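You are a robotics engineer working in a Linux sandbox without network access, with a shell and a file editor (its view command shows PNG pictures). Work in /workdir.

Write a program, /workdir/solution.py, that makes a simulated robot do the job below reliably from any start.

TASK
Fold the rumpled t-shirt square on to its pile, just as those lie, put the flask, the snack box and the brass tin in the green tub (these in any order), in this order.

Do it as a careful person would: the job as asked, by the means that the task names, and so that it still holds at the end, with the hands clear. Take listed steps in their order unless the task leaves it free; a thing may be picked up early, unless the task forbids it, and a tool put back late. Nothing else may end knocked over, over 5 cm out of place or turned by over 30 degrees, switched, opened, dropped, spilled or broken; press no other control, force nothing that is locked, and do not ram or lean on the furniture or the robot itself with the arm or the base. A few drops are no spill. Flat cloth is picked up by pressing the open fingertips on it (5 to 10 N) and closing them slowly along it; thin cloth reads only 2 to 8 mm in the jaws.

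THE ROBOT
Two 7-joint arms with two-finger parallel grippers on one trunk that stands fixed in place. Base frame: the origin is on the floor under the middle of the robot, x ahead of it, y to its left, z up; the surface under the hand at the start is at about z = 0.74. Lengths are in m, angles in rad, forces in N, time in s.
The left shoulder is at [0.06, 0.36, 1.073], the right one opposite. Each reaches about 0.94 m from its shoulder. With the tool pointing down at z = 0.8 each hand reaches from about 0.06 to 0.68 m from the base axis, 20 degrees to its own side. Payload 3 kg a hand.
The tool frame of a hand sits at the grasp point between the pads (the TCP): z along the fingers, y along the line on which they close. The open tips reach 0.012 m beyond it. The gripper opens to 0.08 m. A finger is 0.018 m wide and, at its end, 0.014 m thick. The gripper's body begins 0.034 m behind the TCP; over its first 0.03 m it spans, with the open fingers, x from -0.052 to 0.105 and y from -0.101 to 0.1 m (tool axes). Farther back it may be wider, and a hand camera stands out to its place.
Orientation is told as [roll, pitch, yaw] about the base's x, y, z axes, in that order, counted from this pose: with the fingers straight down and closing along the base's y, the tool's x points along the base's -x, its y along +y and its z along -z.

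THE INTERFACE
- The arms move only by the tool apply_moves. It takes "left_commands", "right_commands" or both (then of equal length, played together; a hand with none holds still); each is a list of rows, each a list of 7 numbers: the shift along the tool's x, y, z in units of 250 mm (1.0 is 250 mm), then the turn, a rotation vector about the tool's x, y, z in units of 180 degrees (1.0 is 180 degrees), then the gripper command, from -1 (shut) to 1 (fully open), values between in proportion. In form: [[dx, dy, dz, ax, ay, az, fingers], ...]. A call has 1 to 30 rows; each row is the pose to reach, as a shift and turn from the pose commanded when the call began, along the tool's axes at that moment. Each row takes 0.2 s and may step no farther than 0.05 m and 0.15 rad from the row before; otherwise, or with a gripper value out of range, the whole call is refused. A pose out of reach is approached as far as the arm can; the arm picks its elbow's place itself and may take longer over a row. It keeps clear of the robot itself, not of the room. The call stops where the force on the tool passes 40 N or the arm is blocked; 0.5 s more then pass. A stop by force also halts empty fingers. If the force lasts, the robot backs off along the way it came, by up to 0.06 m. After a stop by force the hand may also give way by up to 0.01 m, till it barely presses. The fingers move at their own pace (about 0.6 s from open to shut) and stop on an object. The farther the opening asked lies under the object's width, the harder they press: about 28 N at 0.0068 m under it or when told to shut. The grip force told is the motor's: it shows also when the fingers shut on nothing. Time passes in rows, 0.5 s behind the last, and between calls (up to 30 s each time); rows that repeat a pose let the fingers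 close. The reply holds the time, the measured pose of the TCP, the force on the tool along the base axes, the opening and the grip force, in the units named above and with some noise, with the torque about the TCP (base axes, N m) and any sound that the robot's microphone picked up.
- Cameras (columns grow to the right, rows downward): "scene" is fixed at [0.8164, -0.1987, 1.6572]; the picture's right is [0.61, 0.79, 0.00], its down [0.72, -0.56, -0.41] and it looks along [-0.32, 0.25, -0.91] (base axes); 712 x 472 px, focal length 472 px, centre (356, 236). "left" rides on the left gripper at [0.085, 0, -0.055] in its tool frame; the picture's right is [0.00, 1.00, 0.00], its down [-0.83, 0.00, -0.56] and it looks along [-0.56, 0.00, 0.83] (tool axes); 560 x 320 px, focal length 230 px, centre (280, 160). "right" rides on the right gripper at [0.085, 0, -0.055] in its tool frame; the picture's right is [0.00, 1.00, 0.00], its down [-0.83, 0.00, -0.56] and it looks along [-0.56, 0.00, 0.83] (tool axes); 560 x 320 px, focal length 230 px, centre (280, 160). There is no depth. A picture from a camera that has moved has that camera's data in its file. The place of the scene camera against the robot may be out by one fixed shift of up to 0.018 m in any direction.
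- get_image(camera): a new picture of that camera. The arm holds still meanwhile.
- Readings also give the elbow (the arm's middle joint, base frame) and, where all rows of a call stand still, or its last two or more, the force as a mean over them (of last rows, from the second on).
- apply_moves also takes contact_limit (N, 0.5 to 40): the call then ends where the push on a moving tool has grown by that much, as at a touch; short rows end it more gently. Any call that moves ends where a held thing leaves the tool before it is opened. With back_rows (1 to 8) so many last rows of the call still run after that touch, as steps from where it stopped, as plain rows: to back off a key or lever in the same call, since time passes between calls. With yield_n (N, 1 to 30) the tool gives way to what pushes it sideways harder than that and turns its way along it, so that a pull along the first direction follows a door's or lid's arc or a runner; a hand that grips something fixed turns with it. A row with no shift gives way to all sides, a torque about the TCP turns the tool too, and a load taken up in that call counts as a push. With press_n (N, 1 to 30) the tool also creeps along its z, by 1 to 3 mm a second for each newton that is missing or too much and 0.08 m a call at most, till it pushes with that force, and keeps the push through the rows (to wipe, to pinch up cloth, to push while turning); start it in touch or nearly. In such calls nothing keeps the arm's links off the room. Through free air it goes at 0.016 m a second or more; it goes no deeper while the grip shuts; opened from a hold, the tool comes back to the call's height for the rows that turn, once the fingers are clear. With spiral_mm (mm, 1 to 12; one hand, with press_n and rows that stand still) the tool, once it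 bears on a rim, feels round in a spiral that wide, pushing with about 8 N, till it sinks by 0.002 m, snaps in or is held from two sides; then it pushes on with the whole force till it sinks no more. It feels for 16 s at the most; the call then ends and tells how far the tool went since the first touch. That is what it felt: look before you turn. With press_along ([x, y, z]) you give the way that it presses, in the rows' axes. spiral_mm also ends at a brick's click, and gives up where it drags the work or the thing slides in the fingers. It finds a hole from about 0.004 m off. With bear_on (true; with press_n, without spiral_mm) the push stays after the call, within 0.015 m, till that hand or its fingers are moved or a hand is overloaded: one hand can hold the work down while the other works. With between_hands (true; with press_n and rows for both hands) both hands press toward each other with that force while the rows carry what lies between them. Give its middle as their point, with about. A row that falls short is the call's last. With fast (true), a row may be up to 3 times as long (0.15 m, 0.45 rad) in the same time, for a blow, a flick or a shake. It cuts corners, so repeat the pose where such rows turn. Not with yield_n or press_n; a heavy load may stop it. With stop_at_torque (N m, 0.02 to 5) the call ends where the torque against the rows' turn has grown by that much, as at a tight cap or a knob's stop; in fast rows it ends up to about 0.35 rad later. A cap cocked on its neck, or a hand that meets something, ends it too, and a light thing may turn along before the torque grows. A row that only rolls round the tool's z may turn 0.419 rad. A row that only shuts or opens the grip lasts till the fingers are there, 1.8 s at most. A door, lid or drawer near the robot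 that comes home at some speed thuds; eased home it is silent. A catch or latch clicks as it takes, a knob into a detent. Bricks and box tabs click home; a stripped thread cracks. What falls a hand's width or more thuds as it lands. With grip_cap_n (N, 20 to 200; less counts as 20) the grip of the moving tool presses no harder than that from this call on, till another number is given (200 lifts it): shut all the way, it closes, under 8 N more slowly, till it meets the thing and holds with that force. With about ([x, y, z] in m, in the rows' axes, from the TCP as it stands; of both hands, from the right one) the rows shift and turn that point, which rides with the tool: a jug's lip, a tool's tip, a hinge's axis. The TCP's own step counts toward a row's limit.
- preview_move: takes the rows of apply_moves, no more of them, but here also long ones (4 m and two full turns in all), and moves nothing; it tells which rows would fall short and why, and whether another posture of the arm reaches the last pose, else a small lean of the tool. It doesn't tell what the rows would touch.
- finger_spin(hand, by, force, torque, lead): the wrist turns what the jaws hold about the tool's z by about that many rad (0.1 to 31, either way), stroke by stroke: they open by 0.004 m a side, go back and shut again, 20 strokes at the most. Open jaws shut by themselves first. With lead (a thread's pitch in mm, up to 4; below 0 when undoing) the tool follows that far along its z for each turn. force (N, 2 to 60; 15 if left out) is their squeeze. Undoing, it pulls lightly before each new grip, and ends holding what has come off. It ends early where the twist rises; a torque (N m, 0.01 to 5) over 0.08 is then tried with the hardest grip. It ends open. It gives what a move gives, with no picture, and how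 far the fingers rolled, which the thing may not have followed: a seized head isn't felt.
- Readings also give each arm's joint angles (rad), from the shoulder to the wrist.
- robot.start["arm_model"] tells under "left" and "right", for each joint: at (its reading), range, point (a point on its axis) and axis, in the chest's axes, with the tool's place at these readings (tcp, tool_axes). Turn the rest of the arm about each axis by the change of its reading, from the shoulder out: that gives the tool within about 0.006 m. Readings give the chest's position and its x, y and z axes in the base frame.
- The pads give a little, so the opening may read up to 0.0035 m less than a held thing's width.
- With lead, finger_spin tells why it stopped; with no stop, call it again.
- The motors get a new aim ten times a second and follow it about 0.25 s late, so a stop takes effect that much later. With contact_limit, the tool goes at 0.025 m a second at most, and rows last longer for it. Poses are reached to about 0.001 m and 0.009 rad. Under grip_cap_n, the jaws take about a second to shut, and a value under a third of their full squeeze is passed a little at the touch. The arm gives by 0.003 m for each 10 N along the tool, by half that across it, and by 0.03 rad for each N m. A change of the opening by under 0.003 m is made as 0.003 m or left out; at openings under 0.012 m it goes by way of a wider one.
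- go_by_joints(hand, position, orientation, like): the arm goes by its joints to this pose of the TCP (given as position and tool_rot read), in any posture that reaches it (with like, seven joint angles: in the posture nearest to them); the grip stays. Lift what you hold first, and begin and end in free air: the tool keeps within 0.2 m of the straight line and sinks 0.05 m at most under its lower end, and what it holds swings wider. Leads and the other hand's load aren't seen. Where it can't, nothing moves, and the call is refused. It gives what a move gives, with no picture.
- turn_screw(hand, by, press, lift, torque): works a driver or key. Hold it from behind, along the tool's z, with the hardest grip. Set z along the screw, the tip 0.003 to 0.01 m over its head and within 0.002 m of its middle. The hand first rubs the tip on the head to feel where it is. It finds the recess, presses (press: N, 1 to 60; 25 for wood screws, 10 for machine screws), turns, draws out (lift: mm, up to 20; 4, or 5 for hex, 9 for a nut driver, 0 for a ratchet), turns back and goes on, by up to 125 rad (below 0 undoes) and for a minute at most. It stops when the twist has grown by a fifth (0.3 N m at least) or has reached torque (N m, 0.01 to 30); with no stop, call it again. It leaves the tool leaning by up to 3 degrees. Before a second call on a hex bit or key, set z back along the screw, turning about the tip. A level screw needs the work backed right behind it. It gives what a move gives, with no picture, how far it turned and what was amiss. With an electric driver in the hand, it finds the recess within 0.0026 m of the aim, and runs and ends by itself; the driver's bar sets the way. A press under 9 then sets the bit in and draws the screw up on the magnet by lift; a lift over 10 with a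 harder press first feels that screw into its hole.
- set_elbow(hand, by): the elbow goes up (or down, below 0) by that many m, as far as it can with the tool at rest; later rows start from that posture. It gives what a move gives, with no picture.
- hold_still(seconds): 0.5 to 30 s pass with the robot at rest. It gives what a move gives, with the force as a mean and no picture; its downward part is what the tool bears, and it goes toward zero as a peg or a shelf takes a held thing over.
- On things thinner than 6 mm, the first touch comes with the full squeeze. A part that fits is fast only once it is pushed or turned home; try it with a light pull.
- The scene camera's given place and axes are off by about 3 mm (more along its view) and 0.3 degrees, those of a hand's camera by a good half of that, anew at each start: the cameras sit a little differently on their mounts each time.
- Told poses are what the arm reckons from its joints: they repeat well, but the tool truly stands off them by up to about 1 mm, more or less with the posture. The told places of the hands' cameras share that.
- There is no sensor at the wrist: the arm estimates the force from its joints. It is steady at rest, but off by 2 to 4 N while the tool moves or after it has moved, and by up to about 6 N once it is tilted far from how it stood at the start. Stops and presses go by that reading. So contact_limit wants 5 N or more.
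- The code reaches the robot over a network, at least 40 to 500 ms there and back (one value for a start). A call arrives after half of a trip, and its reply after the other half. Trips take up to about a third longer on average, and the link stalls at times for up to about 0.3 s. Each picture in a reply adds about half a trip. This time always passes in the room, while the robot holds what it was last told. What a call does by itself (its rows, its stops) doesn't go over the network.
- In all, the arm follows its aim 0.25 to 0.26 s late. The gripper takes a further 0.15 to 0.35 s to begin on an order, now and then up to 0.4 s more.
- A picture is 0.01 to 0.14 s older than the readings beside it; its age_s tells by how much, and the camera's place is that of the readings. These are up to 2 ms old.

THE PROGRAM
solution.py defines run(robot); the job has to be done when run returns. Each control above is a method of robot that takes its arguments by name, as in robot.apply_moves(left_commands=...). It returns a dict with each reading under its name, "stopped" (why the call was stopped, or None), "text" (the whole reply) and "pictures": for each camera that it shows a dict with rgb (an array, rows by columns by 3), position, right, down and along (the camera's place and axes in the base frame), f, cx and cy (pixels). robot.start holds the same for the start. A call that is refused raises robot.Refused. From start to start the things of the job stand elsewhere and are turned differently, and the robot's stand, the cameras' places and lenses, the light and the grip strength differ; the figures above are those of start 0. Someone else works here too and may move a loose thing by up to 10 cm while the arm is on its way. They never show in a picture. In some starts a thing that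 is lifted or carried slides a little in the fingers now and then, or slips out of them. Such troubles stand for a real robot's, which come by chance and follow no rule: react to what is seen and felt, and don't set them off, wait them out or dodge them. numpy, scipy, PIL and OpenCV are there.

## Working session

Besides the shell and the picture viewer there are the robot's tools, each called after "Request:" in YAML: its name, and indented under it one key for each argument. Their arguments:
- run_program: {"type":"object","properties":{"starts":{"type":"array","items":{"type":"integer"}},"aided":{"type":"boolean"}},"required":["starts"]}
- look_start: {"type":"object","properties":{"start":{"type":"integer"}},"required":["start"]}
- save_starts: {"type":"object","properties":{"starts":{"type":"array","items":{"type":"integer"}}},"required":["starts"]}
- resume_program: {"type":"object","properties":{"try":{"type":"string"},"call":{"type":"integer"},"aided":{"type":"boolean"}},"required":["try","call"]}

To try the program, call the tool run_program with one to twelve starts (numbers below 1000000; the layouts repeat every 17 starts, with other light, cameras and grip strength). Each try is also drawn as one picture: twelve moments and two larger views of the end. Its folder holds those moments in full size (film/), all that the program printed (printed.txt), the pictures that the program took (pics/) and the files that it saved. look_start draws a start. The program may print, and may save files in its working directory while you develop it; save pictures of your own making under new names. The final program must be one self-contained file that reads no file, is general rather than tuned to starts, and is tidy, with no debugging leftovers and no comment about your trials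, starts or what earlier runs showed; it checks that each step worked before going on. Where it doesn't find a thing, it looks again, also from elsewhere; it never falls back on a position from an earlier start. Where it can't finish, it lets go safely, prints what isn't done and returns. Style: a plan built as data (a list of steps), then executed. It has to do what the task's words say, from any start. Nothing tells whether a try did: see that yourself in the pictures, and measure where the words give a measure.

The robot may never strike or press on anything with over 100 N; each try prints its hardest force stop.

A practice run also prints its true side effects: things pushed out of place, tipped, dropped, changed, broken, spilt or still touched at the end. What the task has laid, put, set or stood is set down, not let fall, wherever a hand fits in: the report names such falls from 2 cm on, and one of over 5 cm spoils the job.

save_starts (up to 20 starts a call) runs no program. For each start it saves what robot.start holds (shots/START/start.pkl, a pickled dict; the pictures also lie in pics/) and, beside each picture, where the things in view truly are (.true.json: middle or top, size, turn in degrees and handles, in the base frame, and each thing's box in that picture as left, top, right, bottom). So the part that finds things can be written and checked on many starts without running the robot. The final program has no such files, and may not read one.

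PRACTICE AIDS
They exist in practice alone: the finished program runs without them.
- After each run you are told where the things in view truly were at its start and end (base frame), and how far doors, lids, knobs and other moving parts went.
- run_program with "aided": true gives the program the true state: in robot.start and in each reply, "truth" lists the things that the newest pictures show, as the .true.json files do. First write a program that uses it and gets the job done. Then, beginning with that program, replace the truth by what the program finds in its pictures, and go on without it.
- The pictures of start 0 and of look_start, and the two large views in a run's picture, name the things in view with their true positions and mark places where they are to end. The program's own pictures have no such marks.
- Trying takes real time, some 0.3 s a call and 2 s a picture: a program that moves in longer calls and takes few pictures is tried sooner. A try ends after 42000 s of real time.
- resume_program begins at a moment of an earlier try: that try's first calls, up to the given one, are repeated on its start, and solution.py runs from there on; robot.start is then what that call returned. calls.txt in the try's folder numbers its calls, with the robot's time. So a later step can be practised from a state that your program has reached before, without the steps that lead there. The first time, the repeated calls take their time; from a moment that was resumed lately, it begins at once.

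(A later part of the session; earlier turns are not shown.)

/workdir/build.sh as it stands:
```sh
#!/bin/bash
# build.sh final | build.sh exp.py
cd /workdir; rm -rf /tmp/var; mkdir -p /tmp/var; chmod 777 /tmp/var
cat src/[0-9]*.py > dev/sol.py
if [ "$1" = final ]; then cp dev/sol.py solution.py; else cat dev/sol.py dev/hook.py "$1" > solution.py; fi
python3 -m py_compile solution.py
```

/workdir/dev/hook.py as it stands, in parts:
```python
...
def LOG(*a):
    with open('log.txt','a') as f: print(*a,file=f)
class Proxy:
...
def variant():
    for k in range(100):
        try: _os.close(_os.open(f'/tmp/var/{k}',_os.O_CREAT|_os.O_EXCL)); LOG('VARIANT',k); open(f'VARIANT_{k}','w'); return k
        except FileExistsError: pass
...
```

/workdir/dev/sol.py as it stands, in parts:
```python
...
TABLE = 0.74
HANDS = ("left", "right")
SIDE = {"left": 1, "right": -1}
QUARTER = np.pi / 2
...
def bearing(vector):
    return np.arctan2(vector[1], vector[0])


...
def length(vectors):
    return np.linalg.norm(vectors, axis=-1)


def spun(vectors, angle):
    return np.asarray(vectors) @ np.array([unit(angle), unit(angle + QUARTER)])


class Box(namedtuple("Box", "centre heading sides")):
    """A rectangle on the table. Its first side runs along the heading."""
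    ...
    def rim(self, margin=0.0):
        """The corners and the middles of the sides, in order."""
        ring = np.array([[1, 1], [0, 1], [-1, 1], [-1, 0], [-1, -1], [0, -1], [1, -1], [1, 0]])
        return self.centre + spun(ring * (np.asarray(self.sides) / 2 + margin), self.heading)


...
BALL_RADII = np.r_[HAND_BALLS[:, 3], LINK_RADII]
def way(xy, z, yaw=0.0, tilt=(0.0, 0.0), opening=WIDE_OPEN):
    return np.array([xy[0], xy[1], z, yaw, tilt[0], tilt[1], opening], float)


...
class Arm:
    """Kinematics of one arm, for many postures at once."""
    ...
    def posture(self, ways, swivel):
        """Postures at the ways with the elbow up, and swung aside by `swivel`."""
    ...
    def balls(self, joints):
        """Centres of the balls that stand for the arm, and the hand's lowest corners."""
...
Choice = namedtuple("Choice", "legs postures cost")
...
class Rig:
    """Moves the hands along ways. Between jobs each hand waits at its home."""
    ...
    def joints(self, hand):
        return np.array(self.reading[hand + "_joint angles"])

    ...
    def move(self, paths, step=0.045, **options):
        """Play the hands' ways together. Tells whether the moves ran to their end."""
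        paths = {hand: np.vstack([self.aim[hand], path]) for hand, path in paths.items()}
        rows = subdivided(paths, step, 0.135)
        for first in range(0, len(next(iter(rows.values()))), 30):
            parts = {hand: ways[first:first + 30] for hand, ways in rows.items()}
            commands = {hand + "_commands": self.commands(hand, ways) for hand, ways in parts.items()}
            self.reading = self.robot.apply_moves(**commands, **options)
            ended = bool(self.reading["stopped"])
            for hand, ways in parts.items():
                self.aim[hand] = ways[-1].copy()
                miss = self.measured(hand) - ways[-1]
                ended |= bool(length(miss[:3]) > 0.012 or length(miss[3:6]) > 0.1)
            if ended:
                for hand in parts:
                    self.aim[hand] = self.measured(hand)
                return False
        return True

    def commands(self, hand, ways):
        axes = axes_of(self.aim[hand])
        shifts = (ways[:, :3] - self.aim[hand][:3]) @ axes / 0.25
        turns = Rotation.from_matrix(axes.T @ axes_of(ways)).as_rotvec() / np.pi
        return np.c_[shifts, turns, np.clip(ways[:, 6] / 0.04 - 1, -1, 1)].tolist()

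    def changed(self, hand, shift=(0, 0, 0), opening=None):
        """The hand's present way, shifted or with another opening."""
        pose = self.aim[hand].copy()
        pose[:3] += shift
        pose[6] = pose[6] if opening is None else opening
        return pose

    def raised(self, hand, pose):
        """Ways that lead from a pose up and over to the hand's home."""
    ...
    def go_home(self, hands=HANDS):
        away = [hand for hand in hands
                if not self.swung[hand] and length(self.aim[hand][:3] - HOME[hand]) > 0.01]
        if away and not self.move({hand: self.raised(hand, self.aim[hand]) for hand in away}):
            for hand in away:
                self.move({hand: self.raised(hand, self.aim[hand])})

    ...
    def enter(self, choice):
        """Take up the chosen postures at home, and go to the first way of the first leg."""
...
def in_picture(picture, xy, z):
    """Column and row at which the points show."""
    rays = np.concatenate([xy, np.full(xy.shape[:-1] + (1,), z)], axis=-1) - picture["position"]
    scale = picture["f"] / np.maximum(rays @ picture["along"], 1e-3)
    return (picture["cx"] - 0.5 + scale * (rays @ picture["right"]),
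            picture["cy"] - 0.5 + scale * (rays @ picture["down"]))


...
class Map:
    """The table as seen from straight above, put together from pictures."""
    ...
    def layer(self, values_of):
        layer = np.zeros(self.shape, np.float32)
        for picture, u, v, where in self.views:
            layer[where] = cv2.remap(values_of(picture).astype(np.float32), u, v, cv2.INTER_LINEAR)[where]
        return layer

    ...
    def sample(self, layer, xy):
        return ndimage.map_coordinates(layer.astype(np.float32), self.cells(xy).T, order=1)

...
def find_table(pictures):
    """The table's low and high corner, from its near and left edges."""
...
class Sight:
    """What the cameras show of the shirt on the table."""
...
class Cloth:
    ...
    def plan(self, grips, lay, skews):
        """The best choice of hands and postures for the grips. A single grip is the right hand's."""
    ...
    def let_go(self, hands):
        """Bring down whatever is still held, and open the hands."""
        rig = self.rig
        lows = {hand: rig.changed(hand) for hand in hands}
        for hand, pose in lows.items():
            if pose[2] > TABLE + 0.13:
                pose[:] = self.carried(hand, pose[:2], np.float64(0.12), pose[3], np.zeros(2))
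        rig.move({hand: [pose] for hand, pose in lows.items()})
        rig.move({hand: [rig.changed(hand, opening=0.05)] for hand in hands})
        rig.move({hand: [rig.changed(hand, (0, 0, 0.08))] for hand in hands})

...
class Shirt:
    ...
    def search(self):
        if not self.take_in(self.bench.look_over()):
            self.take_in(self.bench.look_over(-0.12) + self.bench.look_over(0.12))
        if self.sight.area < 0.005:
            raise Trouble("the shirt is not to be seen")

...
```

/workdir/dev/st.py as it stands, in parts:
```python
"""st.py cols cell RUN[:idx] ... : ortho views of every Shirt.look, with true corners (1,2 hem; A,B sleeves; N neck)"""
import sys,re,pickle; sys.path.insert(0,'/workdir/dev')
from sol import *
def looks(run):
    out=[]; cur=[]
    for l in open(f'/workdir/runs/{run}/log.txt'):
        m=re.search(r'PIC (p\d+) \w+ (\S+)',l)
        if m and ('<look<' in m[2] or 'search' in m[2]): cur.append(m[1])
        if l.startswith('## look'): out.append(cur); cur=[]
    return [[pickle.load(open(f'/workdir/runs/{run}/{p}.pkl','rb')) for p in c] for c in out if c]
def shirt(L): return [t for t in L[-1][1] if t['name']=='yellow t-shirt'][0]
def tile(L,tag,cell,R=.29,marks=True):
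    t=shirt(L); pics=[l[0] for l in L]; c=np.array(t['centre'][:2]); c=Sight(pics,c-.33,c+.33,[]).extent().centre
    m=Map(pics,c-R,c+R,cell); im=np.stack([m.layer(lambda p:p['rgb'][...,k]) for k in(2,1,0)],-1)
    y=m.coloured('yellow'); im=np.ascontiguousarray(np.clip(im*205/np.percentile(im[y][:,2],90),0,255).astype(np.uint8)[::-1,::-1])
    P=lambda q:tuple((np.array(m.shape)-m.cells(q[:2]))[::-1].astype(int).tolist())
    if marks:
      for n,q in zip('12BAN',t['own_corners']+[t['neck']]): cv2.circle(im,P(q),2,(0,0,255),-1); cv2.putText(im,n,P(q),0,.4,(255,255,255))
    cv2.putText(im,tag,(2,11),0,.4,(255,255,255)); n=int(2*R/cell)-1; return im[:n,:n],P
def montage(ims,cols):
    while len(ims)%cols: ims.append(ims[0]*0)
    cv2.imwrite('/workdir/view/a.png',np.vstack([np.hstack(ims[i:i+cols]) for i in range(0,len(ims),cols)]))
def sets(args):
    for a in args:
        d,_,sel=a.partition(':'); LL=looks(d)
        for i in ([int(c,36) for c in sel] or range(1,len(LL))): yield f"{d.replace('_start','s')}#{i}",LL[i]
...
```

View /workdir/view/a.png

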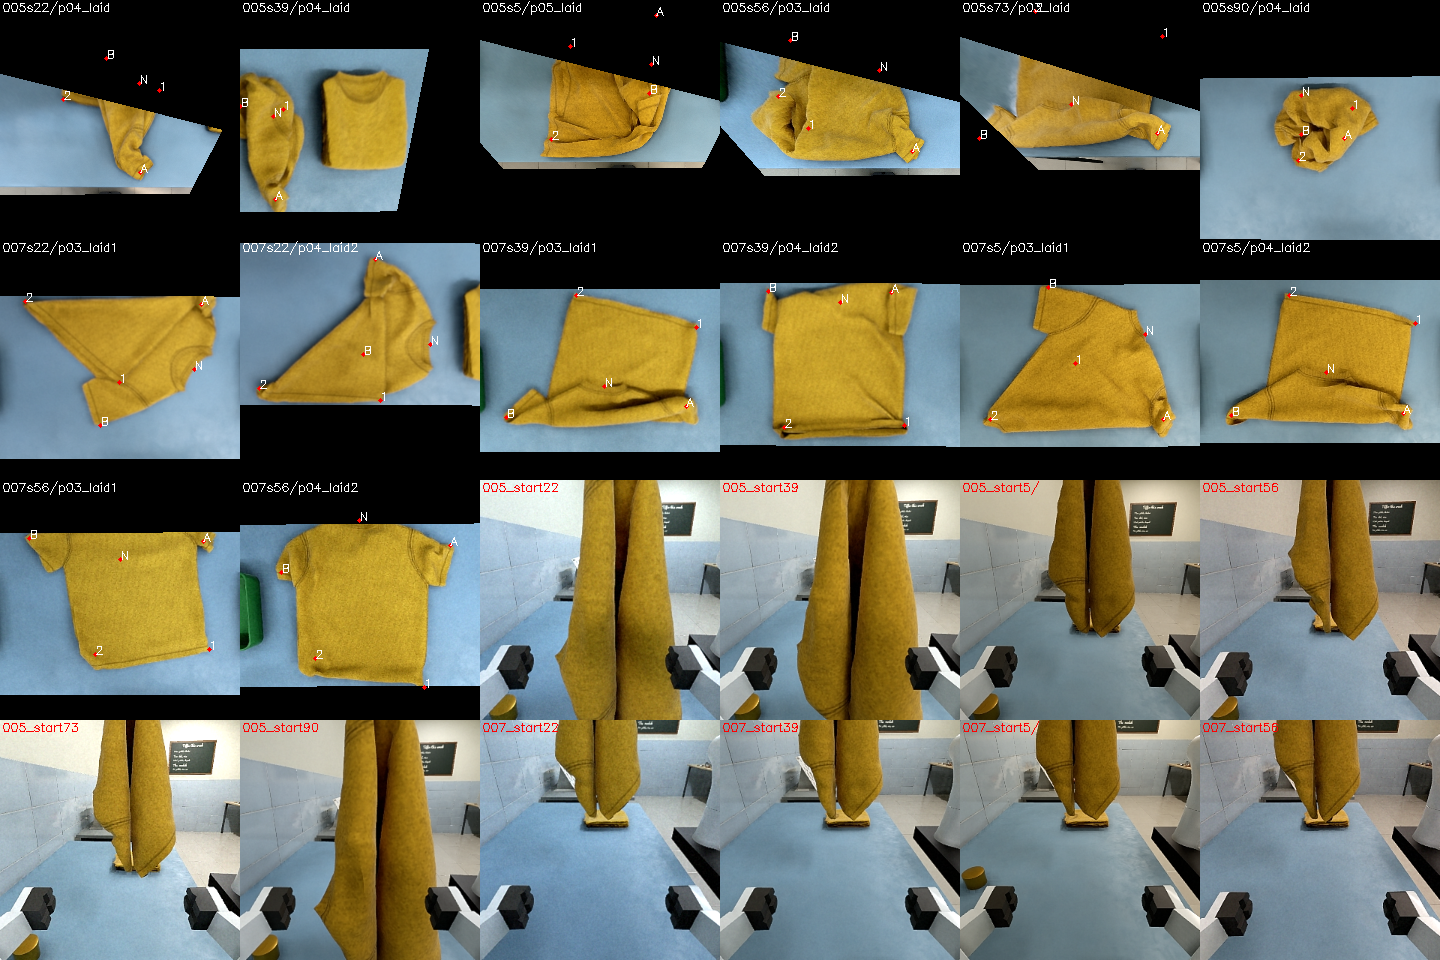

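```bash
cd /workdir; python3 - <<'E'
import sys,glob,pickle; sys.path.insert(0,'/workdir/dev')
import st, numpy as np, cv2
from sol import *
ims=[]
def add(f,box):
    p,t=pickle.load(open(f,'rb')); im=p['rgb'][:,:,::-1]; im=np.clip(im*1.4,0,255).astype(np.uint8).copy()
    t=[t for t in t if t['name']=='yellow t-shirt'][0]
    for n,q in zip('12BAN',t['own_corners']+[t['neck']]):
        u,v=in_picture(p,np.array(q[:2]),q[2]); cv2.putText(im,n,(int(u)-3,int(v)+3),0,.35,(255,255,255))
    im=im[box[1]:box[3],box[0]:box[2]].copy(); cv2.putText(im,f[5:20].replace('_start','s')+' %.1f'%bearing(p['along']),(2,11),0,.4,(0,0,255)); ims.append(im); return t
for f in sorted(glob.glob('runs/007*/p0[12]_hang_left.pkl'))[:6]: t=add(f,(170,0,390,250)); print(f[5:20],np.round(t['own_corners'],3).tolist())
for r,k in(('017_start5',26),('017_start5',31),('017_start7',None),('017_start9',None)):
    import re
    k=k or int(re.search(r'PIC p(\d+) left catch',open(f'runs/{r}/log.txt').read())[1])
    for i in range(3): add(f'runs/{r}/p{k+i:03d}.pkl',(170,0,390,250))
st.montage(ims,6)
E
for s in 5 3 11 7 9; do grep -B1 -A1 '# pinch' runs/017_start$s/log.txt | grep -v '^--\|# pinch' | sed -E 's/^[0-9]+ t=[0-9.]+\/[0-9]+ //; s/\|([lr]) [^F]*F[-0-9]+ [-0-9]+ /\1 /g' | paste - - | cut -c1-130; done
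```

```text
007_start22/p01 [[0.499, -0.212, 1.087], [0.496, -0.105, 0.931], [0.543, -0.125, 0.931], [0.521, -0.163, 1.331]]
007_start22/p02 [[0.499, -0.211, 1.087], [0.496, -0.104, 0.931], [0.544, -0.124, 0.931], [0.521, -0.163, 1.331]]
007_start39/p01 [[0.503, -0.211, 1.088], [0.487, -0.108, 0.93], [0.544, -0.115, 0.931], [0.524, -0.162, 1.331]]
007_start39/p02 [[0.5, -0.214, 1.088], [0.49, -0.109, 0.93], [0.543, -0.12, 0.93], [0.524, -0.163, 1.331]]
007_start5/p01_ [[0.501, -0.196, 1.086], [0.482, -0.11, 0.932], [0.544, -0.134, 0.931], [0.524, -0.162, 1.332]]
007_start5/p02_ [[0.501, -0.194, 1.086], [0.48, -0.107, 0.933], [0.543, -0.131, 0.932], [0.523, -0.162, 1.332]]
pinch<g 1 r 6.0 w3.3 g7	lift<hang_and_spread 30 r 0.4 w1.8 g44
pinch<g 1 r 4.0 w2.9 g8	lift<hang_and_spread 30 r 0.4 w2.6 g8
pinch<g 1 r 6.0 w4.4 g16	lift<hang_and_spread 29 r -0.4 w4.2 g15
pinch<g 1 l 8.4 w3.1 g13 r 3.9 w1.3 g1	lift<handle 15 l -0.4 w2.9 g13 r 1.0 w0.0 g34
pinch<g 1 r 4.2 w3.1 g13	lift<hang_and_spread 26 r -0.8 w3.1 g13
pinch<g 1 r 3.8 w2.2 g14	lift<hang_and_spread 30 r -2.1 w1.9 g13
pinch<g 1 l 7.9 w4.1 g10 r 4.3 w3.3 g13	lift<handle 20 l -0.8 w3.7 g8 r -0.7 w3.3 g13
pinch<g 1 l 4.7 w3.0 g37 r 2.6 w3.3 g9	lift<handle 14 l -0.4 w3.0 g37 r -1.5 w3.3 g9
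pinch<g 1 r 5.5 w3.7 g13	lift<hang_and_spread 30 r -2.6 w3.3 g11
pinch<g 1 l 7.5 w3.7 g14 r 5.5 w1.9 g2	lift<handle 13 l -2.3 w3.3 g14 r -0.2 w0.0 g29
pinch<g 1 r 7.0 w3.3 g6	lift<hang_and_spread 29 r -1.4 w1.9 g37
pinch<g 1 l 2.0 w3.3 g7 r 5.3 w3.3 g17	lift<handle 20 l 0.2 w3.0 g7 r -2.4 w3.3 g16
pinch<g 1 r 2.8 w2.7 g6	lift<hang_and_spread 30 r -0.2 w1.7 g45
pinch<g 1 r 3.6 w3.8 g13	lift<hang_and_spread 29 r -0.9 w3.0 g9
pinch<g 1 r 4.8 w4.4 g45	lift<hang_and_spread 30 r -1.6 w3.6 g45
pinch<g 1 l 5.7 w2.5 g9 r 4.8 w3.6 g16	lift<handle 17 l -0.1 w2.3 g8 r -1.9 w3.4 g15
pinch<g 1 r 6.1 w3.0 g10	lift<hang_and_spread 22 r -1.8 w3.0 g8
pinch<g 1 r 6.6 w2.8 g8	lift<hang_and_spread 30 r -1.1 w2.5 g7
pinch<g 1 l 6.8 w2.5 g14 r 4.8 w3.4 g17	lift<handle 20 l -1.0 w2.5 g14 r -1.0 w3.4 g16
pinch<g 1 l 5.9 w2.5 g12 r 6.0 w2.5 g8	lift<handle 18 l -1.2 w2.5 g12 r -1.8 w2.5 g8
pinch<g 1 l 5.2 w3.1 g9 r 6.8 w3.7 g14	lift<handle 27 l -2.5 w2.8 g8 r -0.5 w3.7 g13
pinch<g 1 r 4.0 w2.6 g21	lift<hang_and_spread 30 r 0.7 w2.6 g20
pinch<g 1 r 5.4 w1.6 g45	lift<hang_and_spread 30 r 0.5 w1.3 g45
pinch<g 1 r 5.7 w2.9 g45	lift<hang_and_spread 22 r 0.2 w2.9 g45
pinch<g 1 r 5.3 w3.9 g14	lift<hang_and_spread 30 r 1.0 w3.9 g14
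pinch<g 1 r 4.3 w4.2 g14	lift<hang_and_spread 30 r 0.2 w3.6 g12
```

View /workdir/view/a.png

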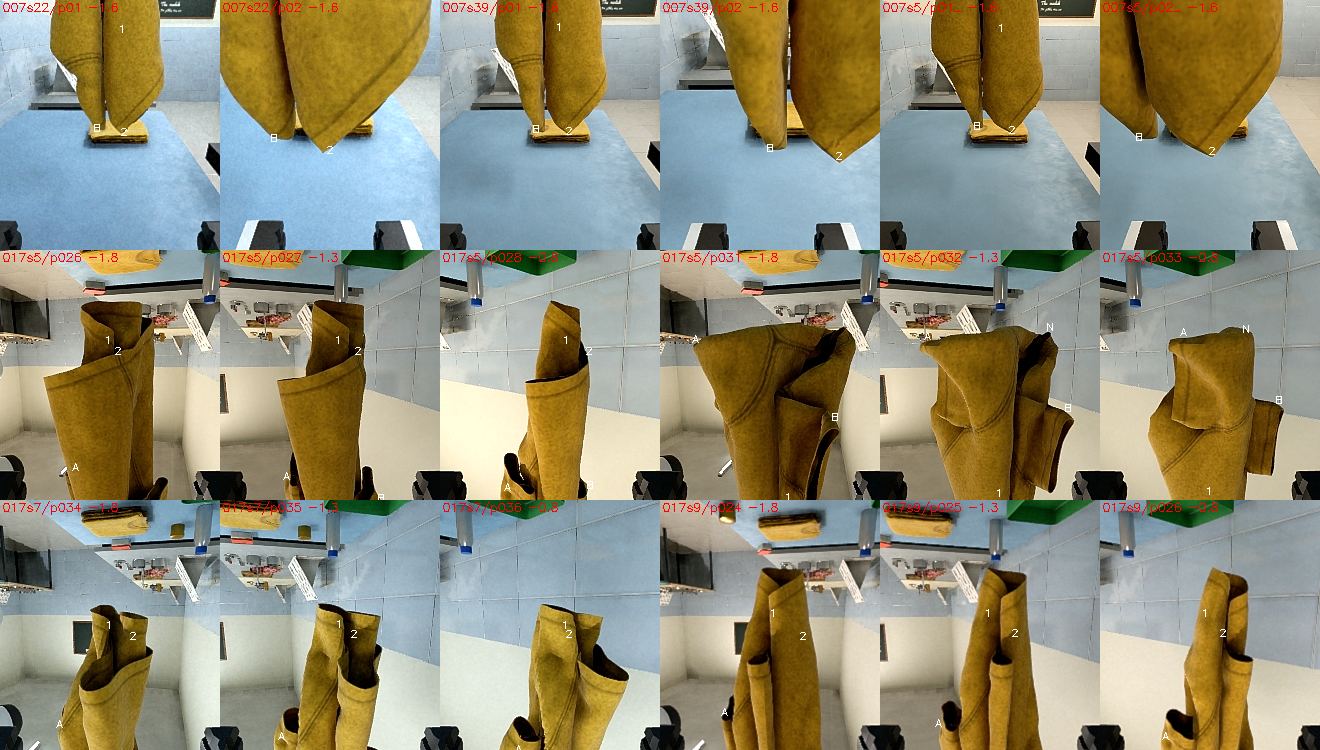

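```bash
cd /workdir; grep -n -A48 '^def run' runs/007_start39/solution.py | cut -c1-230; python3 - <<'E'
import pickle,numpy as np,sys
sys.path.insert(0,'/workdir/dev')
from sol import *
f=open('/workdir/runs/017_start7/readings.pk','rb'); R=[]
while 1:
    try: R.append(pickle.load(f))
    except EOFError: break
st=pickle.load(open('/workdir/shots/7/start.pkl','rb')); A={h:Arm(st['arm_model'][h],np.array(st['chest position'])) for h in HANDS}
for r in R:
    if 594<r['time']<612:
        B={h:A[h].balls(np.array(r[h+'_joint angles'])[None])[0][0] for h in HANDS}
        g=length(B['left'][:,None]-B['right'][None])-BALL_RADII-BALL_RADII[:,None]
        print(r['time'],np.round(r['left_joint angles'],2),r['left_elbow'],np.round(r['left_tool_rot'],2),np.round(r['right_joint angles'],2),r['right_elbow'],'gap %.3f'%g.min(),np.unravel_index(g.argmin(),g.shape),r['stopped'])
E
grep -i 'meet' runs/*/log.txt | cut -c1-60 | cut -d: -f1 | sort | uniq -c; grep -h -o 'the arm would meet.\{0,60\}' runs/*/printed.txt runs/*/log.txt | sort | uniq -c | head
```

```text
131:def run(robot):
132-    v=variant(); x=X(robot); clear5(x)
133-    x.go('wait',left=([.52,.2,1.0],frame([0,-1,0.1],[0,0,1])))
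134-    pinch2(x,{'right':pinch(x,'right',3,np.pi/4)})
135-    p=x.cmd['right'][0]
136-    x.go('lift',right=[(p+[0,0,.1],None),([.52,-.17,1.35],down(0,.5,np.pi/2))])
137-    x.grip({'right':[-1]*3},'settle')
138-    x.pic('left','hang')
139-    p=x.corner(2 if v<2 else 1); Q=frame([0,-1,0.],[0,0,1])
140-    x.go('air',left=[(p+[0,.1,.012],Q,0.)])
141-    x.pic('left','hang')
142-    p=x.corner(2 if v<2 else 1)
143-    x.go('air',left=[(p+[0,-.002,.012],Q)])
144-    x.grip({'left':[-1]})
145-    span=np.linalg.norm(x.cmd['left'][0]-x.cmd['right'][0]); x.log('span',span)
146-    if v in(0,2): lay2(x,span,.3,.72,.38,0)
147-    else: lay2(x,span,.3,.36,.68,0)
148-    look(x,'laid1')
149-    if v<2: hem(x); lay2(x,.272,.38,.74,.35,HP)
150-    if v==2: pair(x,2,3,0,.01); lay2(x,.4,.3,.72,.38,0)
151-    if v==3: pair(x,0,1,HP,.015); lay2(x,.27,.38,.74,.35,HP)
152-    look(x,'laid2')
153-    if v<2:
154-        x.go('close',right=x.lookpose((.66,-.15),.22)); x.pic('right','collar')
594.7 [-0.38 -1.11  1.04  2.26  0.76  1.37  0.43] [-0.1592, 0.1949, 1.25] [ 0.   -0.3   0.07] [-0.57  0.52  1.5   1.67 -0.29  1.64 -2.24] [0.2411, -0.3779, 1.3439] gap 0.088 (np.int64(0), np.int64(15)) None
600.0 [ 0.78  0.91  0.68  1.36 -0.9   1.23  1.75] [0.2299, 0.1209, 1.2159] [ 0.12 -0.3   0.06] [-1.25  0.74  1.33  2.33 -0.68  1.08 -2.64] [0.207, -0.5521, 1.292] gap 0.050 (np.int64(10), np.int64(14)) None
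601.0 [ 0.71  0.92  0.72  1.38 -0.83  1.16  1.69] [0.245, 0.131, 1.2141] [ 0.07 -0.18  0.07] [-1.32  0.67  1.36  2.43 -0.79  0.91 -2.56] [0.1899, -0.5419, 1.311] gap 0.010 (np.int64(10), np.int64(15)) None
602.7 [ 0.71  0.92  0.72  1.38 -0.83  1.16  1.69] [0.245, 0.131, 1.2141] [ 0.07 -0.17  0.07] [-1.32  0.66  1.37  2.44 -0.79  0.9  -2.56] [0.1899, -0.5419, 1.311] gap 0.009 (np.int64(10), np.int64(15)) None
603.7 [ 0.7   0.91  0.73  1.38 -0.82  1.17  1.69] [0.2439, 0.1319, 1.2169] [ 0.07 -0.17  0.07] [-1.44  0.65  1.52  2.43 -0.71  0.99 -2.6 ] [0.1672, -0.5411, 1.3232] gap 0.011 (np.int64(10), np.int64(15)) None
605.6 [ 0.7   0.88  0.74  1.38 -0.8   1.2   1.67] [0.2401, 0.1359, 1.228] [ 0.07 -0.18  0.07] [-1.51  0.65  1.63  2.41 -0.67  1.05 -2.62] [0.153, -0.543, 1.3269] gap 0.008 (np.int64(10), np.int64(15)) None
606.5 [ 0.7   0.87  0.74  1.37 -0.79  1.21  1.66] [0.239, 0.137, 1.2311] [ 0.07 -0.18  0.07] [-1.51  0.65  1.63  2.41 -0.67  1.05 -2.62] [0.153, -0.543, 1.3269] gap 0.005 (np.int64(10), np.int64(15)) None
607.8 [ 0.7   0.87  0.74  1.37 -0.79  1.21  1.66] [0.239, 0.137, 1.2311] [ 0.07 -0.17  0.07] [-1.82  0.74  1.97  2.42 -0.74  1.18 -2.6 ] [0.0871, -0.5617, 1.3279] gap 0.034 (np.int64(10), np.int64(15)) None
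      4 runs/006_start5/log.txt
      3 runs/009_start56/log.txt
      3 runs/013_start5/log.txt
      1 runs/015_start56/log.txt
     12 runs/017_start7/log.txt
      1 the arm would meet the other arm; short by 0.005 m and 0.017 rad)']
      1 the arm would meet the other arm; short by 0.012 m and 0.035 rad)']
      1 the arm would meet the other arm; short by 0.037 m and 0.105 rad)']
      2 the arm would meet the other arm; short by 0.041 m and 0.052 rad)']
      1 the arm would meet the other arm; short by 0.042 m and 0.0 rad)']
      2 the arm would meet the robot's body; short by 0.008 m and 0.105 rad)"]
      2 the arm would meet the robot's body; short by 0.015 m and 0.017 rad)"]
      5 the arm would meet', 'right hand out of reach, approached as far as the arm ca
      8 the arm would meet']
```

```bash
cd /workdir; f(){ grep -v 'look_down\|take_posture\|go_home\|swing_out\|enter<\|PIC' | sed 's/np.float64//g; s/carry<bring//' | cut -c1-170; }; echo S0; sed -n '/STEP make room/,/STEP put the pile/p' runs/017_start0/log.txt | f | awk '/see .*tub/{c++} c<3' | tail -42; echo S5; grep -n '!!' runs/017_start5/log.txt | cut -c1-230
```

```text
S0
62 t=130.8/239  18 |r 0.511 -0.717 0.833 F0 -1 -0.1 w33.0 g0 !! ['stopped in row 11 (right hand): the held thing left the tool; the commanded pose is now th']
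63 t=133.6/243  2 |r 0.511 -0.718 0.788 F-2 1 -1.0 w0.0 g6 !! ['stopped in row 2 (right hand): the force on the tool changed by as much as was asked; the ']
64 t=135.3/246  1 |r 0.511 -0.718 0.789 F-2 1 -1.2 w66.8 g0
65 t=136.5/249  3 |r 0.510 -0.717 0.893 F-0 -0 -0.1 w66.8 g0
  choice 0.0 {'right': [1.57, -0.0, -0.43]}
  choice 0.0 {'right': [1.57, -0.0, -0.43]}
  # see ('snack box', [0.524, -0.679], (-1.4))
  choice 0.2 {'left': [-3.14, 0.43, 0.0]}
  # see ('brass tin', [0.656, 0.199], (0.0))
  choice 1.9 {'right': [2.94, 0.49, -0.1]}
84 t=175.0/316 aim_again<carry 1 |r 0.607 0.211 0.866 F1 -1 1.5 w79.8 g0
85 t=180.1/323  3 |r 0.660 0.200 0.768 F-1 -1 0.2 w79.8 g0
86 t=182.1/327  1 |r 0.660 0.201 0.768 F0 -1 0.6 w53.0 g28
87 t=188.7/342  30 |r 0.580 -0.353 0.868 F-2 2 -0.7 w53.0 g28
88 t=194.8/357  27 |r 0.509 -0.865 0.793 F1 -2 -0.3 w53.0 g28
89 t=196.8/362  1 |r 0.511 -0.865 0.768 F1 0 0.9 w53.0 g28 !! ['stopped in row 1 (right hand): the force on the tool changed by as much as was asked; the ']
90 t=197.9/365  1 |r 0.511 -0.865 0.768 F1 0 0.9 w68.0 g0
91 t=199.3/367  3 |r 0.510 -0.811 0.865 F0 -0 0.1 w68.0 g0
  choice 0.0 {'right': [1.57, -0.0, -0.43]}
  # see ('brass tin', [0.51, -0.865], (-0.01))
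  choice 0.2 {'left': [-3.14, 0.43, 0.0]}
  # see ('tub', [0.685, -0.002], (-1.23))
  choice 0.4 {'right': [0.34, -0.0, -0.0]}
104 t=232.4/435  3 |r 0.656 0.089 0.763 F-2 -1 0.9 w40.0 g0
105 t=233.7/440  1 |r 0.656 0.089 0.763 F-1 -1 1.4 w4.0 g28
106 t=240.6/462  30 |r 0.544 -0.445 0.866 F0 0 -0.4 w4.0 g28
107 t=247.0/490  28 |r 0.458 -0.999 0.793 F-0 0 -1.0 w4.0 g28
108 t=248.8/498  1 |r 0.458 -0.999 0.767 F-1 -0 -0.1 w4.0 g28
109 t=250.0/502  1 |r 0.458 -1.000 0.768 F1 0 0.1 w18.0 g0
110 t=251.3/505  3 |r 0.458 -0.999 0.884 F-1 -0 -1.4 w18.0 g0 !! ['heard: thud']
  choice 0.0 {'right': [1.57, -0.0, -0.43]}
  choice 4.3 {'right': [0.0, -0.28, -0.27]}
  choice 2.2 {'right': [0.0, -0.67, 0.1]}
  choice 0.0 {'left': [-3.14, 0.43, 0.0]}
  choice 0.0 {'right': [0.0, -0.43, -0.0]}
  # see ('snack box', [0.523, -0.675], (-1.4))
  choice 0.4 {'right': [1.57, -0.0, -0.43]}
  choice 4.3 {'right': [0.0, -0.28, -0.27]}
  choice 2.2 {'right': [0.0, -0.67, 0.1]}
  choice 0.0 {'left': [-3.14, 0.43, 0.0]}
## TROUBLE still in the way: snack box, tub
## STEP put the pile back
S5
79:62 t=123.9/227 carry<bring 30 |l 0.429 0.036 0.841 F1 -1 -0.7 w49.1 g0 !! ['stopped in row 7 (left hand): the held thing left the tool; the commanded pose is now the ']
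80:63 t=127.0/232 carry<bring 2 |l 0.428 0.036 0.788 F1 -1 -0.2 w0.4 g0 !! ['stopped in row 2 (left hand): the force on the tool changed by as much as was asked; the c']
86:68 t=138.0/251 enter<begin 11 |r 0.433 0.069 0.974 F0 2 0.2 w79.9 g0 !! ['right hand out of reach, approached as far as the arm can: row 10 (row 10: the arm would m']
151:120 t=273.2/561 carry<bring 1 |r 0.315 -0.844 0.765 F1 1 1.2 w53.0 g17 !! ['stopped in row 1 (right hand): the force on the tool changed by as much as was asked; the ']
424:324 t=754.7/6149 carry<bring 1 |l 0.315 -0.005 0.768 F-0 0 2.4 w53.9 g44 !! ['stopped in row 1 (left hand): the force on the tool changed by as much as was asked; the c']
479:366 t=849.7/6352 carry<bring 20 |r 0.762 -0.638 0.884 F1 -1 0.4 w36.3 g44 !! ['stopped in row 4 (right hand): the held thing left the tool; the commanded pose is now the']
480:367 t=850.9/6355 carry<bring 1 |r 0.762 -0.638 0.884 F0 -1 0.0 w36.1 g44 !! ['stopped in row 1 (right hand): the force on the tool changed by as much as was asked; the ']
509:390 t=902.3/6459 carry<bring 1 |r 0.842 -0.402 0.854 F2 -1 -0.4 w48.6 g42 !! ['stopped in row 1 (right hand): the force on the tool changed by as much as was asked; the ']
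```

```bash
cd /workdir; f(){ grep -v 'look_down\|take_posture\|go_home\|swing_out\|enter<\|PIC' | sed 's/np.float64//g; s/carry<bring//' | cut -c1-150; }; echo S3; sed -n '/STEP put the brass/,/STEP put the flask/p' runs/017_start3/log.txt | f | head -24; echo S11; sed -n '/STEP put the brass/,/STEP put the flask/p' runs/017_start11/log.txt | f | head -30
```

```text
S3
## STEP put the brass tin in the tub
  choice 0.0 {'right': [1.57, -0.0, -0.43]}
  # see ('brass tin', [0.595, -0.896], (0.0))
  choice 0.6 {'right': [3.14, 0.43, -0.0]}
  # see ('tub', [0.846, -0.519], (0.0))
  choice 0.0 {'right': [0.0, -0.0, -0.0]}
347 t=846.5/6515 aim_again<carry 1 |r 0.597 -0.899 0.879 F0 1 -1.1 w79.9 g0
348 t=851.7/6523  3 |r 0.597 -0.899 0.768 F-0 1 -0.2 w79.9 g0
349 t=853.8/6528  1 |r 0.598 -0.899 0.768 F-0 1 0.0 w54.0 g37
350 t=860.5/6550  30 |r 0.455 -0.352 0.793 F0 0 -2.0 w54.0 g37
351 t=865.2/6586  20 |r 0.365 0.005 0.793 F2 2 -2.5 w54.0 g37
352 t=867.3/6609  1 |r 0.365 0.006 0.771 F-1 1 1.1 w54.0 g37 !! ['stopped in row 1 (right hand): the force on the tool changed by as much as was asked
353 t=868.4/6619  1 |r 0.365 0.005 0.770 F-1 1 -0.2 w68.1 g0
354 t=869.7/6623  3 |r 0.365 0.005 0.881 F0 1 -1.5 w68.1 g0
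  choice 0.0 {'right': [0.0, -0.43, 0.0]}
  choice 0.0 {'right': [0.0, -0.43, 0.0]}
  choice 2.2 {'right': [0.0, -0.67, 0.1]}
  choice 1.0 {'left': [-3.14, 0.43, 0.0]}
## TROUBLE the brass tin is not to be seen
## STEP put the flask in the tub
S11
## STEP put the brass tin in the tub
  choice 0.0 {'right': [1.57, -0.0, -0.43]}
  # see ('brass tin', [0.415, -0.868], (0.0))
  choice 0.4 {'right': [1.57, 0.07, -0.45]}
  # see ('tub', [0.852, -0.603], (1.58))
  choice 1.0 {'right': [0.98, -0.14, -0.21]}
322 t=695.1/6299 aim_again<carry 1 |r 0.429 -0.845 0.876 F-1 -2 -2.6 w80.0 g0
323 t=700.1/6307  3 |r 0.414 -0.867 0.768 F-2 -2 -4.7 w80.0 g0
324 t=701.8/6311  1 |r 0.414 -0.867 0.768 F-2 -3 -3.9 w54.0 g45
325 t=708.4/6327  30 |r 0.414 -0.295 0.817 F-2 -1 -4.4 w54.0 g45
326 t=714.9/6346  30 |r 0.415 0.250 0.792 F-0 -3 -3.6 w54.0 g45
327 t=716.6/6350  1 |r 0.415 0.250 0.768 F-1 -5 1.8 w54.0 g45
328 t=718.0/6353  1 |r 0.415 0.250 0.768 F-0 -4 -2.5 w68.0 g0
329 t=719.2/6356  3 |r 0.419 0.277 0.874 F-3 -4 -3.6 w68.0 g0
  choice 0.1 {'left': [0.0, -0.43, -0.0]}
  # see ('brass tin', [0.413, 0.252], (0.0))
  choice 0.5 {'right': [1.57, 0.07, -0.45]}
  # see ('tub', [0.852, -0.604], (1.58))
  choice 0.5 {'right': [2.45, 0.0, -0.0]}
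344 t=751.2/6412 aim_again<carry 1 |r 0.417 0.252 0.879 F-2 -3 -3.1 w80.0 g0
345 t=756.2/6425  3 |r 0.417 0.252 0.767 F-2 -4 -2.0 w80.0 g0
346 t=758.0/6432  1 |r 0.417 0.252 0.767 F-2 -3 -1.8 w53.4 g45
347 t=759.9/6438  7 |r 0.415 0.250 0.793 F-2 -1 -3.9 w53.4 g45
348 t=761.6/6444  1 |r 0.415 0.250 0.767 F-1 -2 1.3 w53.4 g45
349 t=762.8/6453  1 |r 0.415 0.250 0.766 F-4 -3 -1.9 w68.4 g0
350 t=764.1/6458  3 |r 0.415 0.250 0.878 F-3 -2 -3.6 w68.4 g0
  choice 0.0 {'right': [3.14, 0.43, -0.0]}
  # see ('brass tin', [0.415, 0.251], (0.0))
  choice 0.2 {'right': [3.14, 0.43, -0.0]}
  # see ('tub', [0.854, -0.6], (1.58))
```

```bash
cd /workdir; python3 - <<'E'
import sys,pickle,re; sys.path.insert(0,'/workdir/dev')
from sol import *
import st
ims=[]
for s in (0,5,3,11,7,9):
    L=[pickle.load(open(f'runs/017_start{s}/p{k:03d}.pkl','rb')) for k in range(1,9)]; P=[l[0] for l in L]
    pile=[t for t in L[-1][1] if 'folded' in t['name']][0]['centre']
    lo,hi=find_table(P); print(s,lo.round(3),hi.round(3),(lo-pile[:2]).round(3),(hi-pile[:2]).round(3))
    if s in(0,11):
        m=Map(P,(.1,-1.3),(1.25,.7),.003,TABLE); ims.append(np.stack([m.layer(lambda p:p['rgb'][...,k]) for k in(2,1,0)],-1).astype(np.uint8)[::-1,::-1])
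st.montage(ims,2)
E
grep -n 'see (\|^## STEP' runs/017_start0/log.txt | sed 's/np.float64//g' | head -14
```

```text
0 [ 0.45  -1.435] [ 1.17  -0.035] [-0.241 -0.78 ] [0.479 0.62 ]
5 [ 0.255 -0.905] [0.975 0.495] [-0.235 -0.342] [0.485 1.058]
3 [ 0.305 -0.955] [1.025 0.445] [-0.235 -0.342] [0.485 1.058]
11 [ 0.355 -1.055] [1.075 0.345] [-0.236 -0.35 ] [0.484 1.05 ]
7 [ 0.2   -1.055] [0.92  0.345] [-0.24  -0.342] [0.48  1.058]
9 [ 0.255 -1.105] [0.975 0.295] [-0.236 -0.35 ] [0.484 1.05 ]
1:## STEP look over the table
29:  # see ('pile', [0.689, -0.659], (0.03))
37:## STEP make room
43:  # see ('flask', [0.536, 0.173], (-1.57))
63:  # see ('flask', [0.83, -0.372], (0.0))
69:  # see ('snack box', [0.519, 0.028], (-1.47))
93:  # see ('snack box', [0.524, -0.679], (-1.4))
100:  # see ('brass tin', [0.656, 0.199], (0.0))
120:  # see ('brass tin', [0.51, -0.865], (-0.01))
127:  # see ('tub', [0.685, -0.002], (-1.23))
180:  # see ('snack box', [0.523, -0.675], (-1.4))
218:## STEP put the pile back
219:## STEP put the tub back
257:## STEP put the snack box in the tub
```

View /workdir/view/a.png

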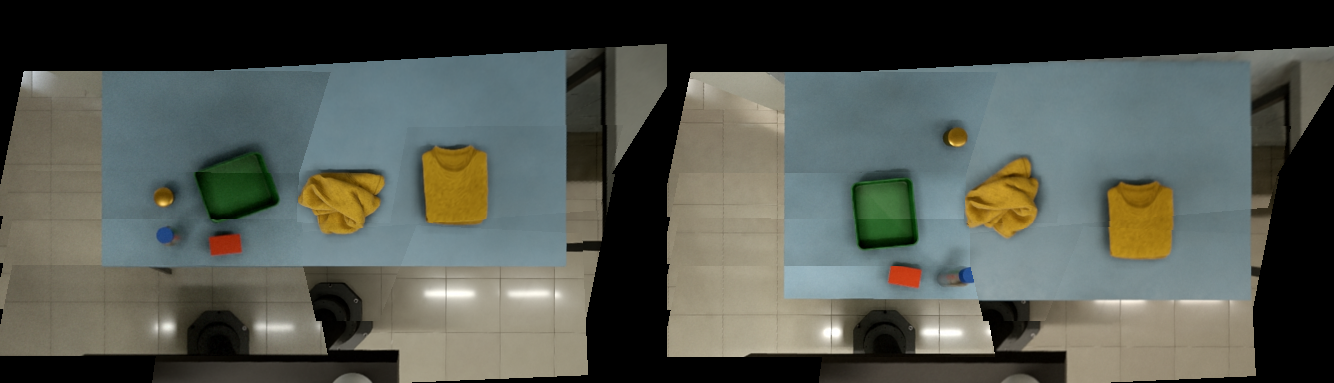

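```bash
cd /workdir; grep -n -A7 '^def down\|^def pinch(\|^def frame\|^def lay2' runs/007_start39/solution.py | cut -c1-220 | head -44; grep -m12 'pinch\|lift\|settle\|air\|span' runs/007_start39/log.txt | cut -c1-200
```

```text
6:def frame(z,x):
7-    z=np.array(z,float); z/=np.linalg.norm(z); x=np.array(x,float); x=x-z*(x@z); x/=np.linalg.norm(x)
8-    return np.stack([x,np.cross(z,x),z],1)
9:def down(yaw=0.,lean=0.,toward=0.):
10-    """fingers down, yaw about z, then leaned so that fingers point toward azimuth 'toward'"""
11-    ax=np.array([np.sin(toward),-np.cos(toward),0.])
12-    return Rot.from_rotvec(ax*lean).as_matrix()@rpy(0,0,yaw)
13-def camdown(yaw=0.): return down(yaw,-0.597,yaw)
14-class X:
15-    verbose=False
16-    def __init__(s,robot):
--
109:def lay2(x,span,L,x0,x1,yaw,yc=-.15,lean=.25):
110-    d=np.sign(x1-x0)
111-    def both(px,z): return {h:[([a,yc+s*span/2,b],down(yaw*-s,lean,-s*HP)) for a,b in zip(px,z)] for h,s in SG.items()}
112-    x.go('stretch',**both([x0],[.76+L]))
113-    x.go('lay',**both([x0+d*.03,x1-d*.08,x1],[.70+L,.79,.765]))
114-    release(x,SG)
115:def pinch(x,h,i,ref=0.,inset=.008,z=.755):
116-    p=x.corner(i); c=np.array(x.shirt()['centre']); o=(p-c)[:2]; o/=np.linalg.norm(o)
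117-    yaw=near(np.arctan2(o[1],o[0])+np.pi/2,ref); q=p[:2]-inset*o
118-    return q,down(yaw)
119-def pair(x,i,j,ref,inset):
120-    if x.corner(i)[1]<x.corner(j)[1]: i,j=j,i
121-    pinch2(x,{'left':pinch(x,'left',i,-ref,inset),'right':pinch(x,'right',j,ref,inset)})
122-    x.go('up',**{h:(x.cmd[h][0]+[0,0,.12],None) for h in SG})
[lift] t=53.5 real=336  | l [0.52 0.2  1.  ] F=[-1.2, 0.9, -2.5] w=0.08 g=0.1 | r [ 0.52  -0.169  1.35 ] F=[1.5, 0.7, -0.5] w=0.0053 g=26.8
[settle] t=54.7 real=355  | l [0.52 0.2  1.  ] F=[-1.3, 1.0, -2.4] w=0.08 g=0.0 | r [ 0.52 -0.17  1.35] F=[1.7, 0.2, 0.3] w=0.0053 g=26.9
[air] t=56.5 real=382  | l [ 0.544 -0.015  0.943] F=[-2.1, 1.5, -1.8] w=0.0401 g=0.1 | r [ 0.52  -0.169  1.35 ] F=[0.7, 0.9, 0.1] w=0.0053 g=26.9
[air] t=57.9 real=406  | l [ 0.543 -0.122  0.942] F=[-2.7, 3.3, -2.3] w=0.0401 g=0.1 | r [ 0.52 -0.17  1.35] F=[1.0, 0.8, 0.3] w=0.0053 g=26.9
span 0.4114571666650127
```

```bash
cd /workdir; cat > dev/seam.py <<'E'
import sys,glob; sys.path.insert(0,'/workdir/dev')
from st import *
import looks as LK
def sight(L):
    t=shirt(L); c=np.array(t['centre'][:2]); pics=[l[0] for l in L]; sh=[]
    for q in L[-1][1]:
        if 'folded' in q['name'] or 'tin' in q['name']: sh.append(Box(np.array(q['centre'][:2]),0,(.26,.22) if 'fold' in q['name'] else (.08,.08)).rim())
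    return Sight(pics,c-.33,c+.33,sh)
def heaps():
    for s in (5,3,11,7,9): yield f'17s{s}',looks(f'017_start{s}')[0]
    for d in sorted(glob.glob('/workdir/runs/01[12]_*'))+['/workdir/runs/017_start0']:
        L=[pickle.load(open(f,'rb')) for f in sorted(glob.glob(d+'/p0*.pkl'))[:8]]; L=[l for l in L if l[0]['position'][2]<1.5 and l[0]['rgb'].shape[1]==560]
        yield d[-9:].replace('start','s'),L
def others():
    for tag,L in sets(['017_start5','017_start3','017_start11','017_start7','017_start9']): yield tag,L
    for f in sorted(glob.glob('/workdir/runs/007*/*laid*pkl')): yield f[15:-10].replace('_start','s'),[pickle.load(open(f,'rb'))]
E
cat > /tmp/v.py <<'E'
import sys; sys.path.insert(0,'/workdir/dev')
from seam import *
ims=[]
for tag,L in list(heaps())[:12]:
    self=sight(L); im,P=tile(L,tag,.0013,.17,False)
    outline = ndimage.gaussian_filter1d(self.outline(), 3, axis=0, mode="wrap")
    inward = spun(np.roll(outline, -4, axis=0) - np.roll(outline, 4, axis=0), QUARTER)
    inward /= np.maximum(length(inward), 1e-9)[:, None]
    inward *= np.sign(self.plan.sample(self.cloth, outline + 0.008 * inward).mean() - 0.5)
    shade = self.plan.layer(brightness)
    shades = np.array([self.plan.sample(shade, outline + depth * inward) for depth in np.arange(2, 21) / 1000])
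    shades = ndimage.uniform_filter1d(shades, 11, axis=1, mode="wrap")
    seam = (np.minimum(shades[:-8], shades[8:]) - shades[4:-4]).max(axis=0)
    im=im.copy()
    for q,n,s in zip(outline,inward,seam):
        if s>.012: cv2.line(im,P(q-.002*n),P(q-(.002+s*.25)*n),(0,255,0) if s>.025 else (0,0,255))
    ims.append(im)
montage(ims,6)
E
python3 /tmp/v.py
```

```text
(no output)
```

View /workdir/view/a.png

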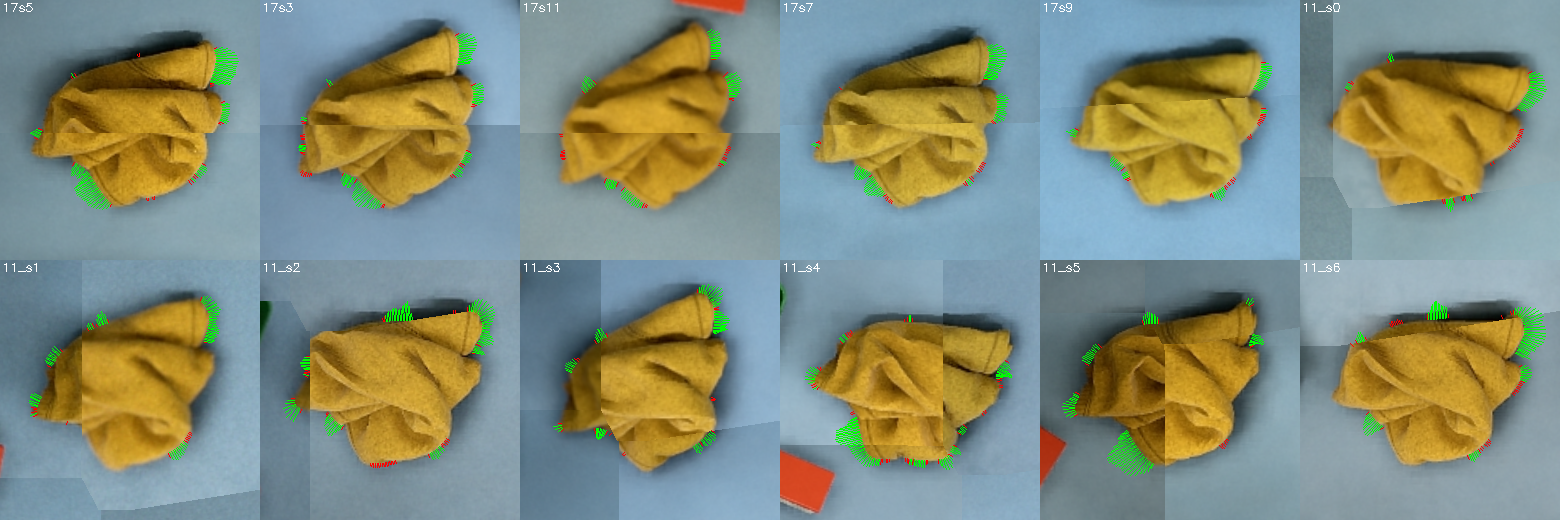

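```bash
cd /workdir
cat > dev/e_gap.py <<'E'
def run(robot):
    v=variant(); raw=robot; robot=Proxy(robot); rig=Rig(robot)
    def gap():
        B={h:rig.arms[h].balls(rig.joints(h)[None])[0][0] for h in HANDS}
        g=length(B['left'][:,None]-B['right'][None])-BALL_RADII-BALL_RADII[:,None]; return '%.3f'%g.min(),[int(i) for i in np.unravel_index(g.argmin(),g.shape)]
    cases=[(far,y,x,sw,sp) for far in HANDS for y in(-.3,-.1) for x,sw,sp in((.44,0,0),(.56,0,.3),(.5,.7,.15))]
    for far,y,x,sw,sp in cases[v::3]:
        near=[h for h in HANDS if h!=far][0]; opts={}
        for h,sg in((far,1),(near,-1)):
            yaw=0 if h==near else -SIDE[h]*np.pi
            w=[way((x+sg*.085,y+SIDE[h]*d),1.0,yaw,(-sg*sp,0),.003) for d in(.2,.19)]; opts[h]=w
        try:
            rig.go_home()
            ch=Choice({h:[w[0][None],w[1][None]] for h,w in opts.items()},{h:rig.arms[h].posture(rig.raised(h,opts[h][0])[1][None],sw*SIDE[h])[0] for h in HANDS},0); rig.enter(ch)
            goal={h:rig.changed(h,(0,-SIDE[h]*.2,0)) for h in HANDS}; tight={h:goal[h]+np.r_[(-.05 if h==far else .05),0,0,0,(sp if h==far else -sp),0,0] for h in HANDS}
            p=raw.preview_move(**{h+'_commands':rig.commands(h,np.array([goal[h],tight[h]])) for h in HANDS}); LOG('## PREVIEW',{k:q for k,q in p.items() if k!='pictures'})
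            ok=rig.move({h:[goal[h]] for h in HANDS},step=.02); LOG('## case',far,y,x,sw,sp,ok,gap(),[l for l in rig.reading['text'].split('\n') if 'reach' in l])
            if ok: ok=rig.move({h:[tight[h]] for h in HANDS},step=.005); LOG('##   tight',ok,gap(),[l for l in rig.reading['text'].split('\n') if 'reach' in l])
            _pickle.dump({h:rig.joints(h) for h in HANDS},open('bound.pk','ab'))
            ok=rig.move({h:[rig.changed(h,(.05 if h==far else -.05,0,0))] for h in HANDS}); LOG('##   apart',ok,gap())
            rig.move({h:[rig.changed(h,(0,SIDE[h]*.2,0))] for h in HANDS})
        except Trouble as e: LOG('## TROUBLE',e,gap())
E
./build.sh dev/e_gap.py
```

```text
(no output)
```

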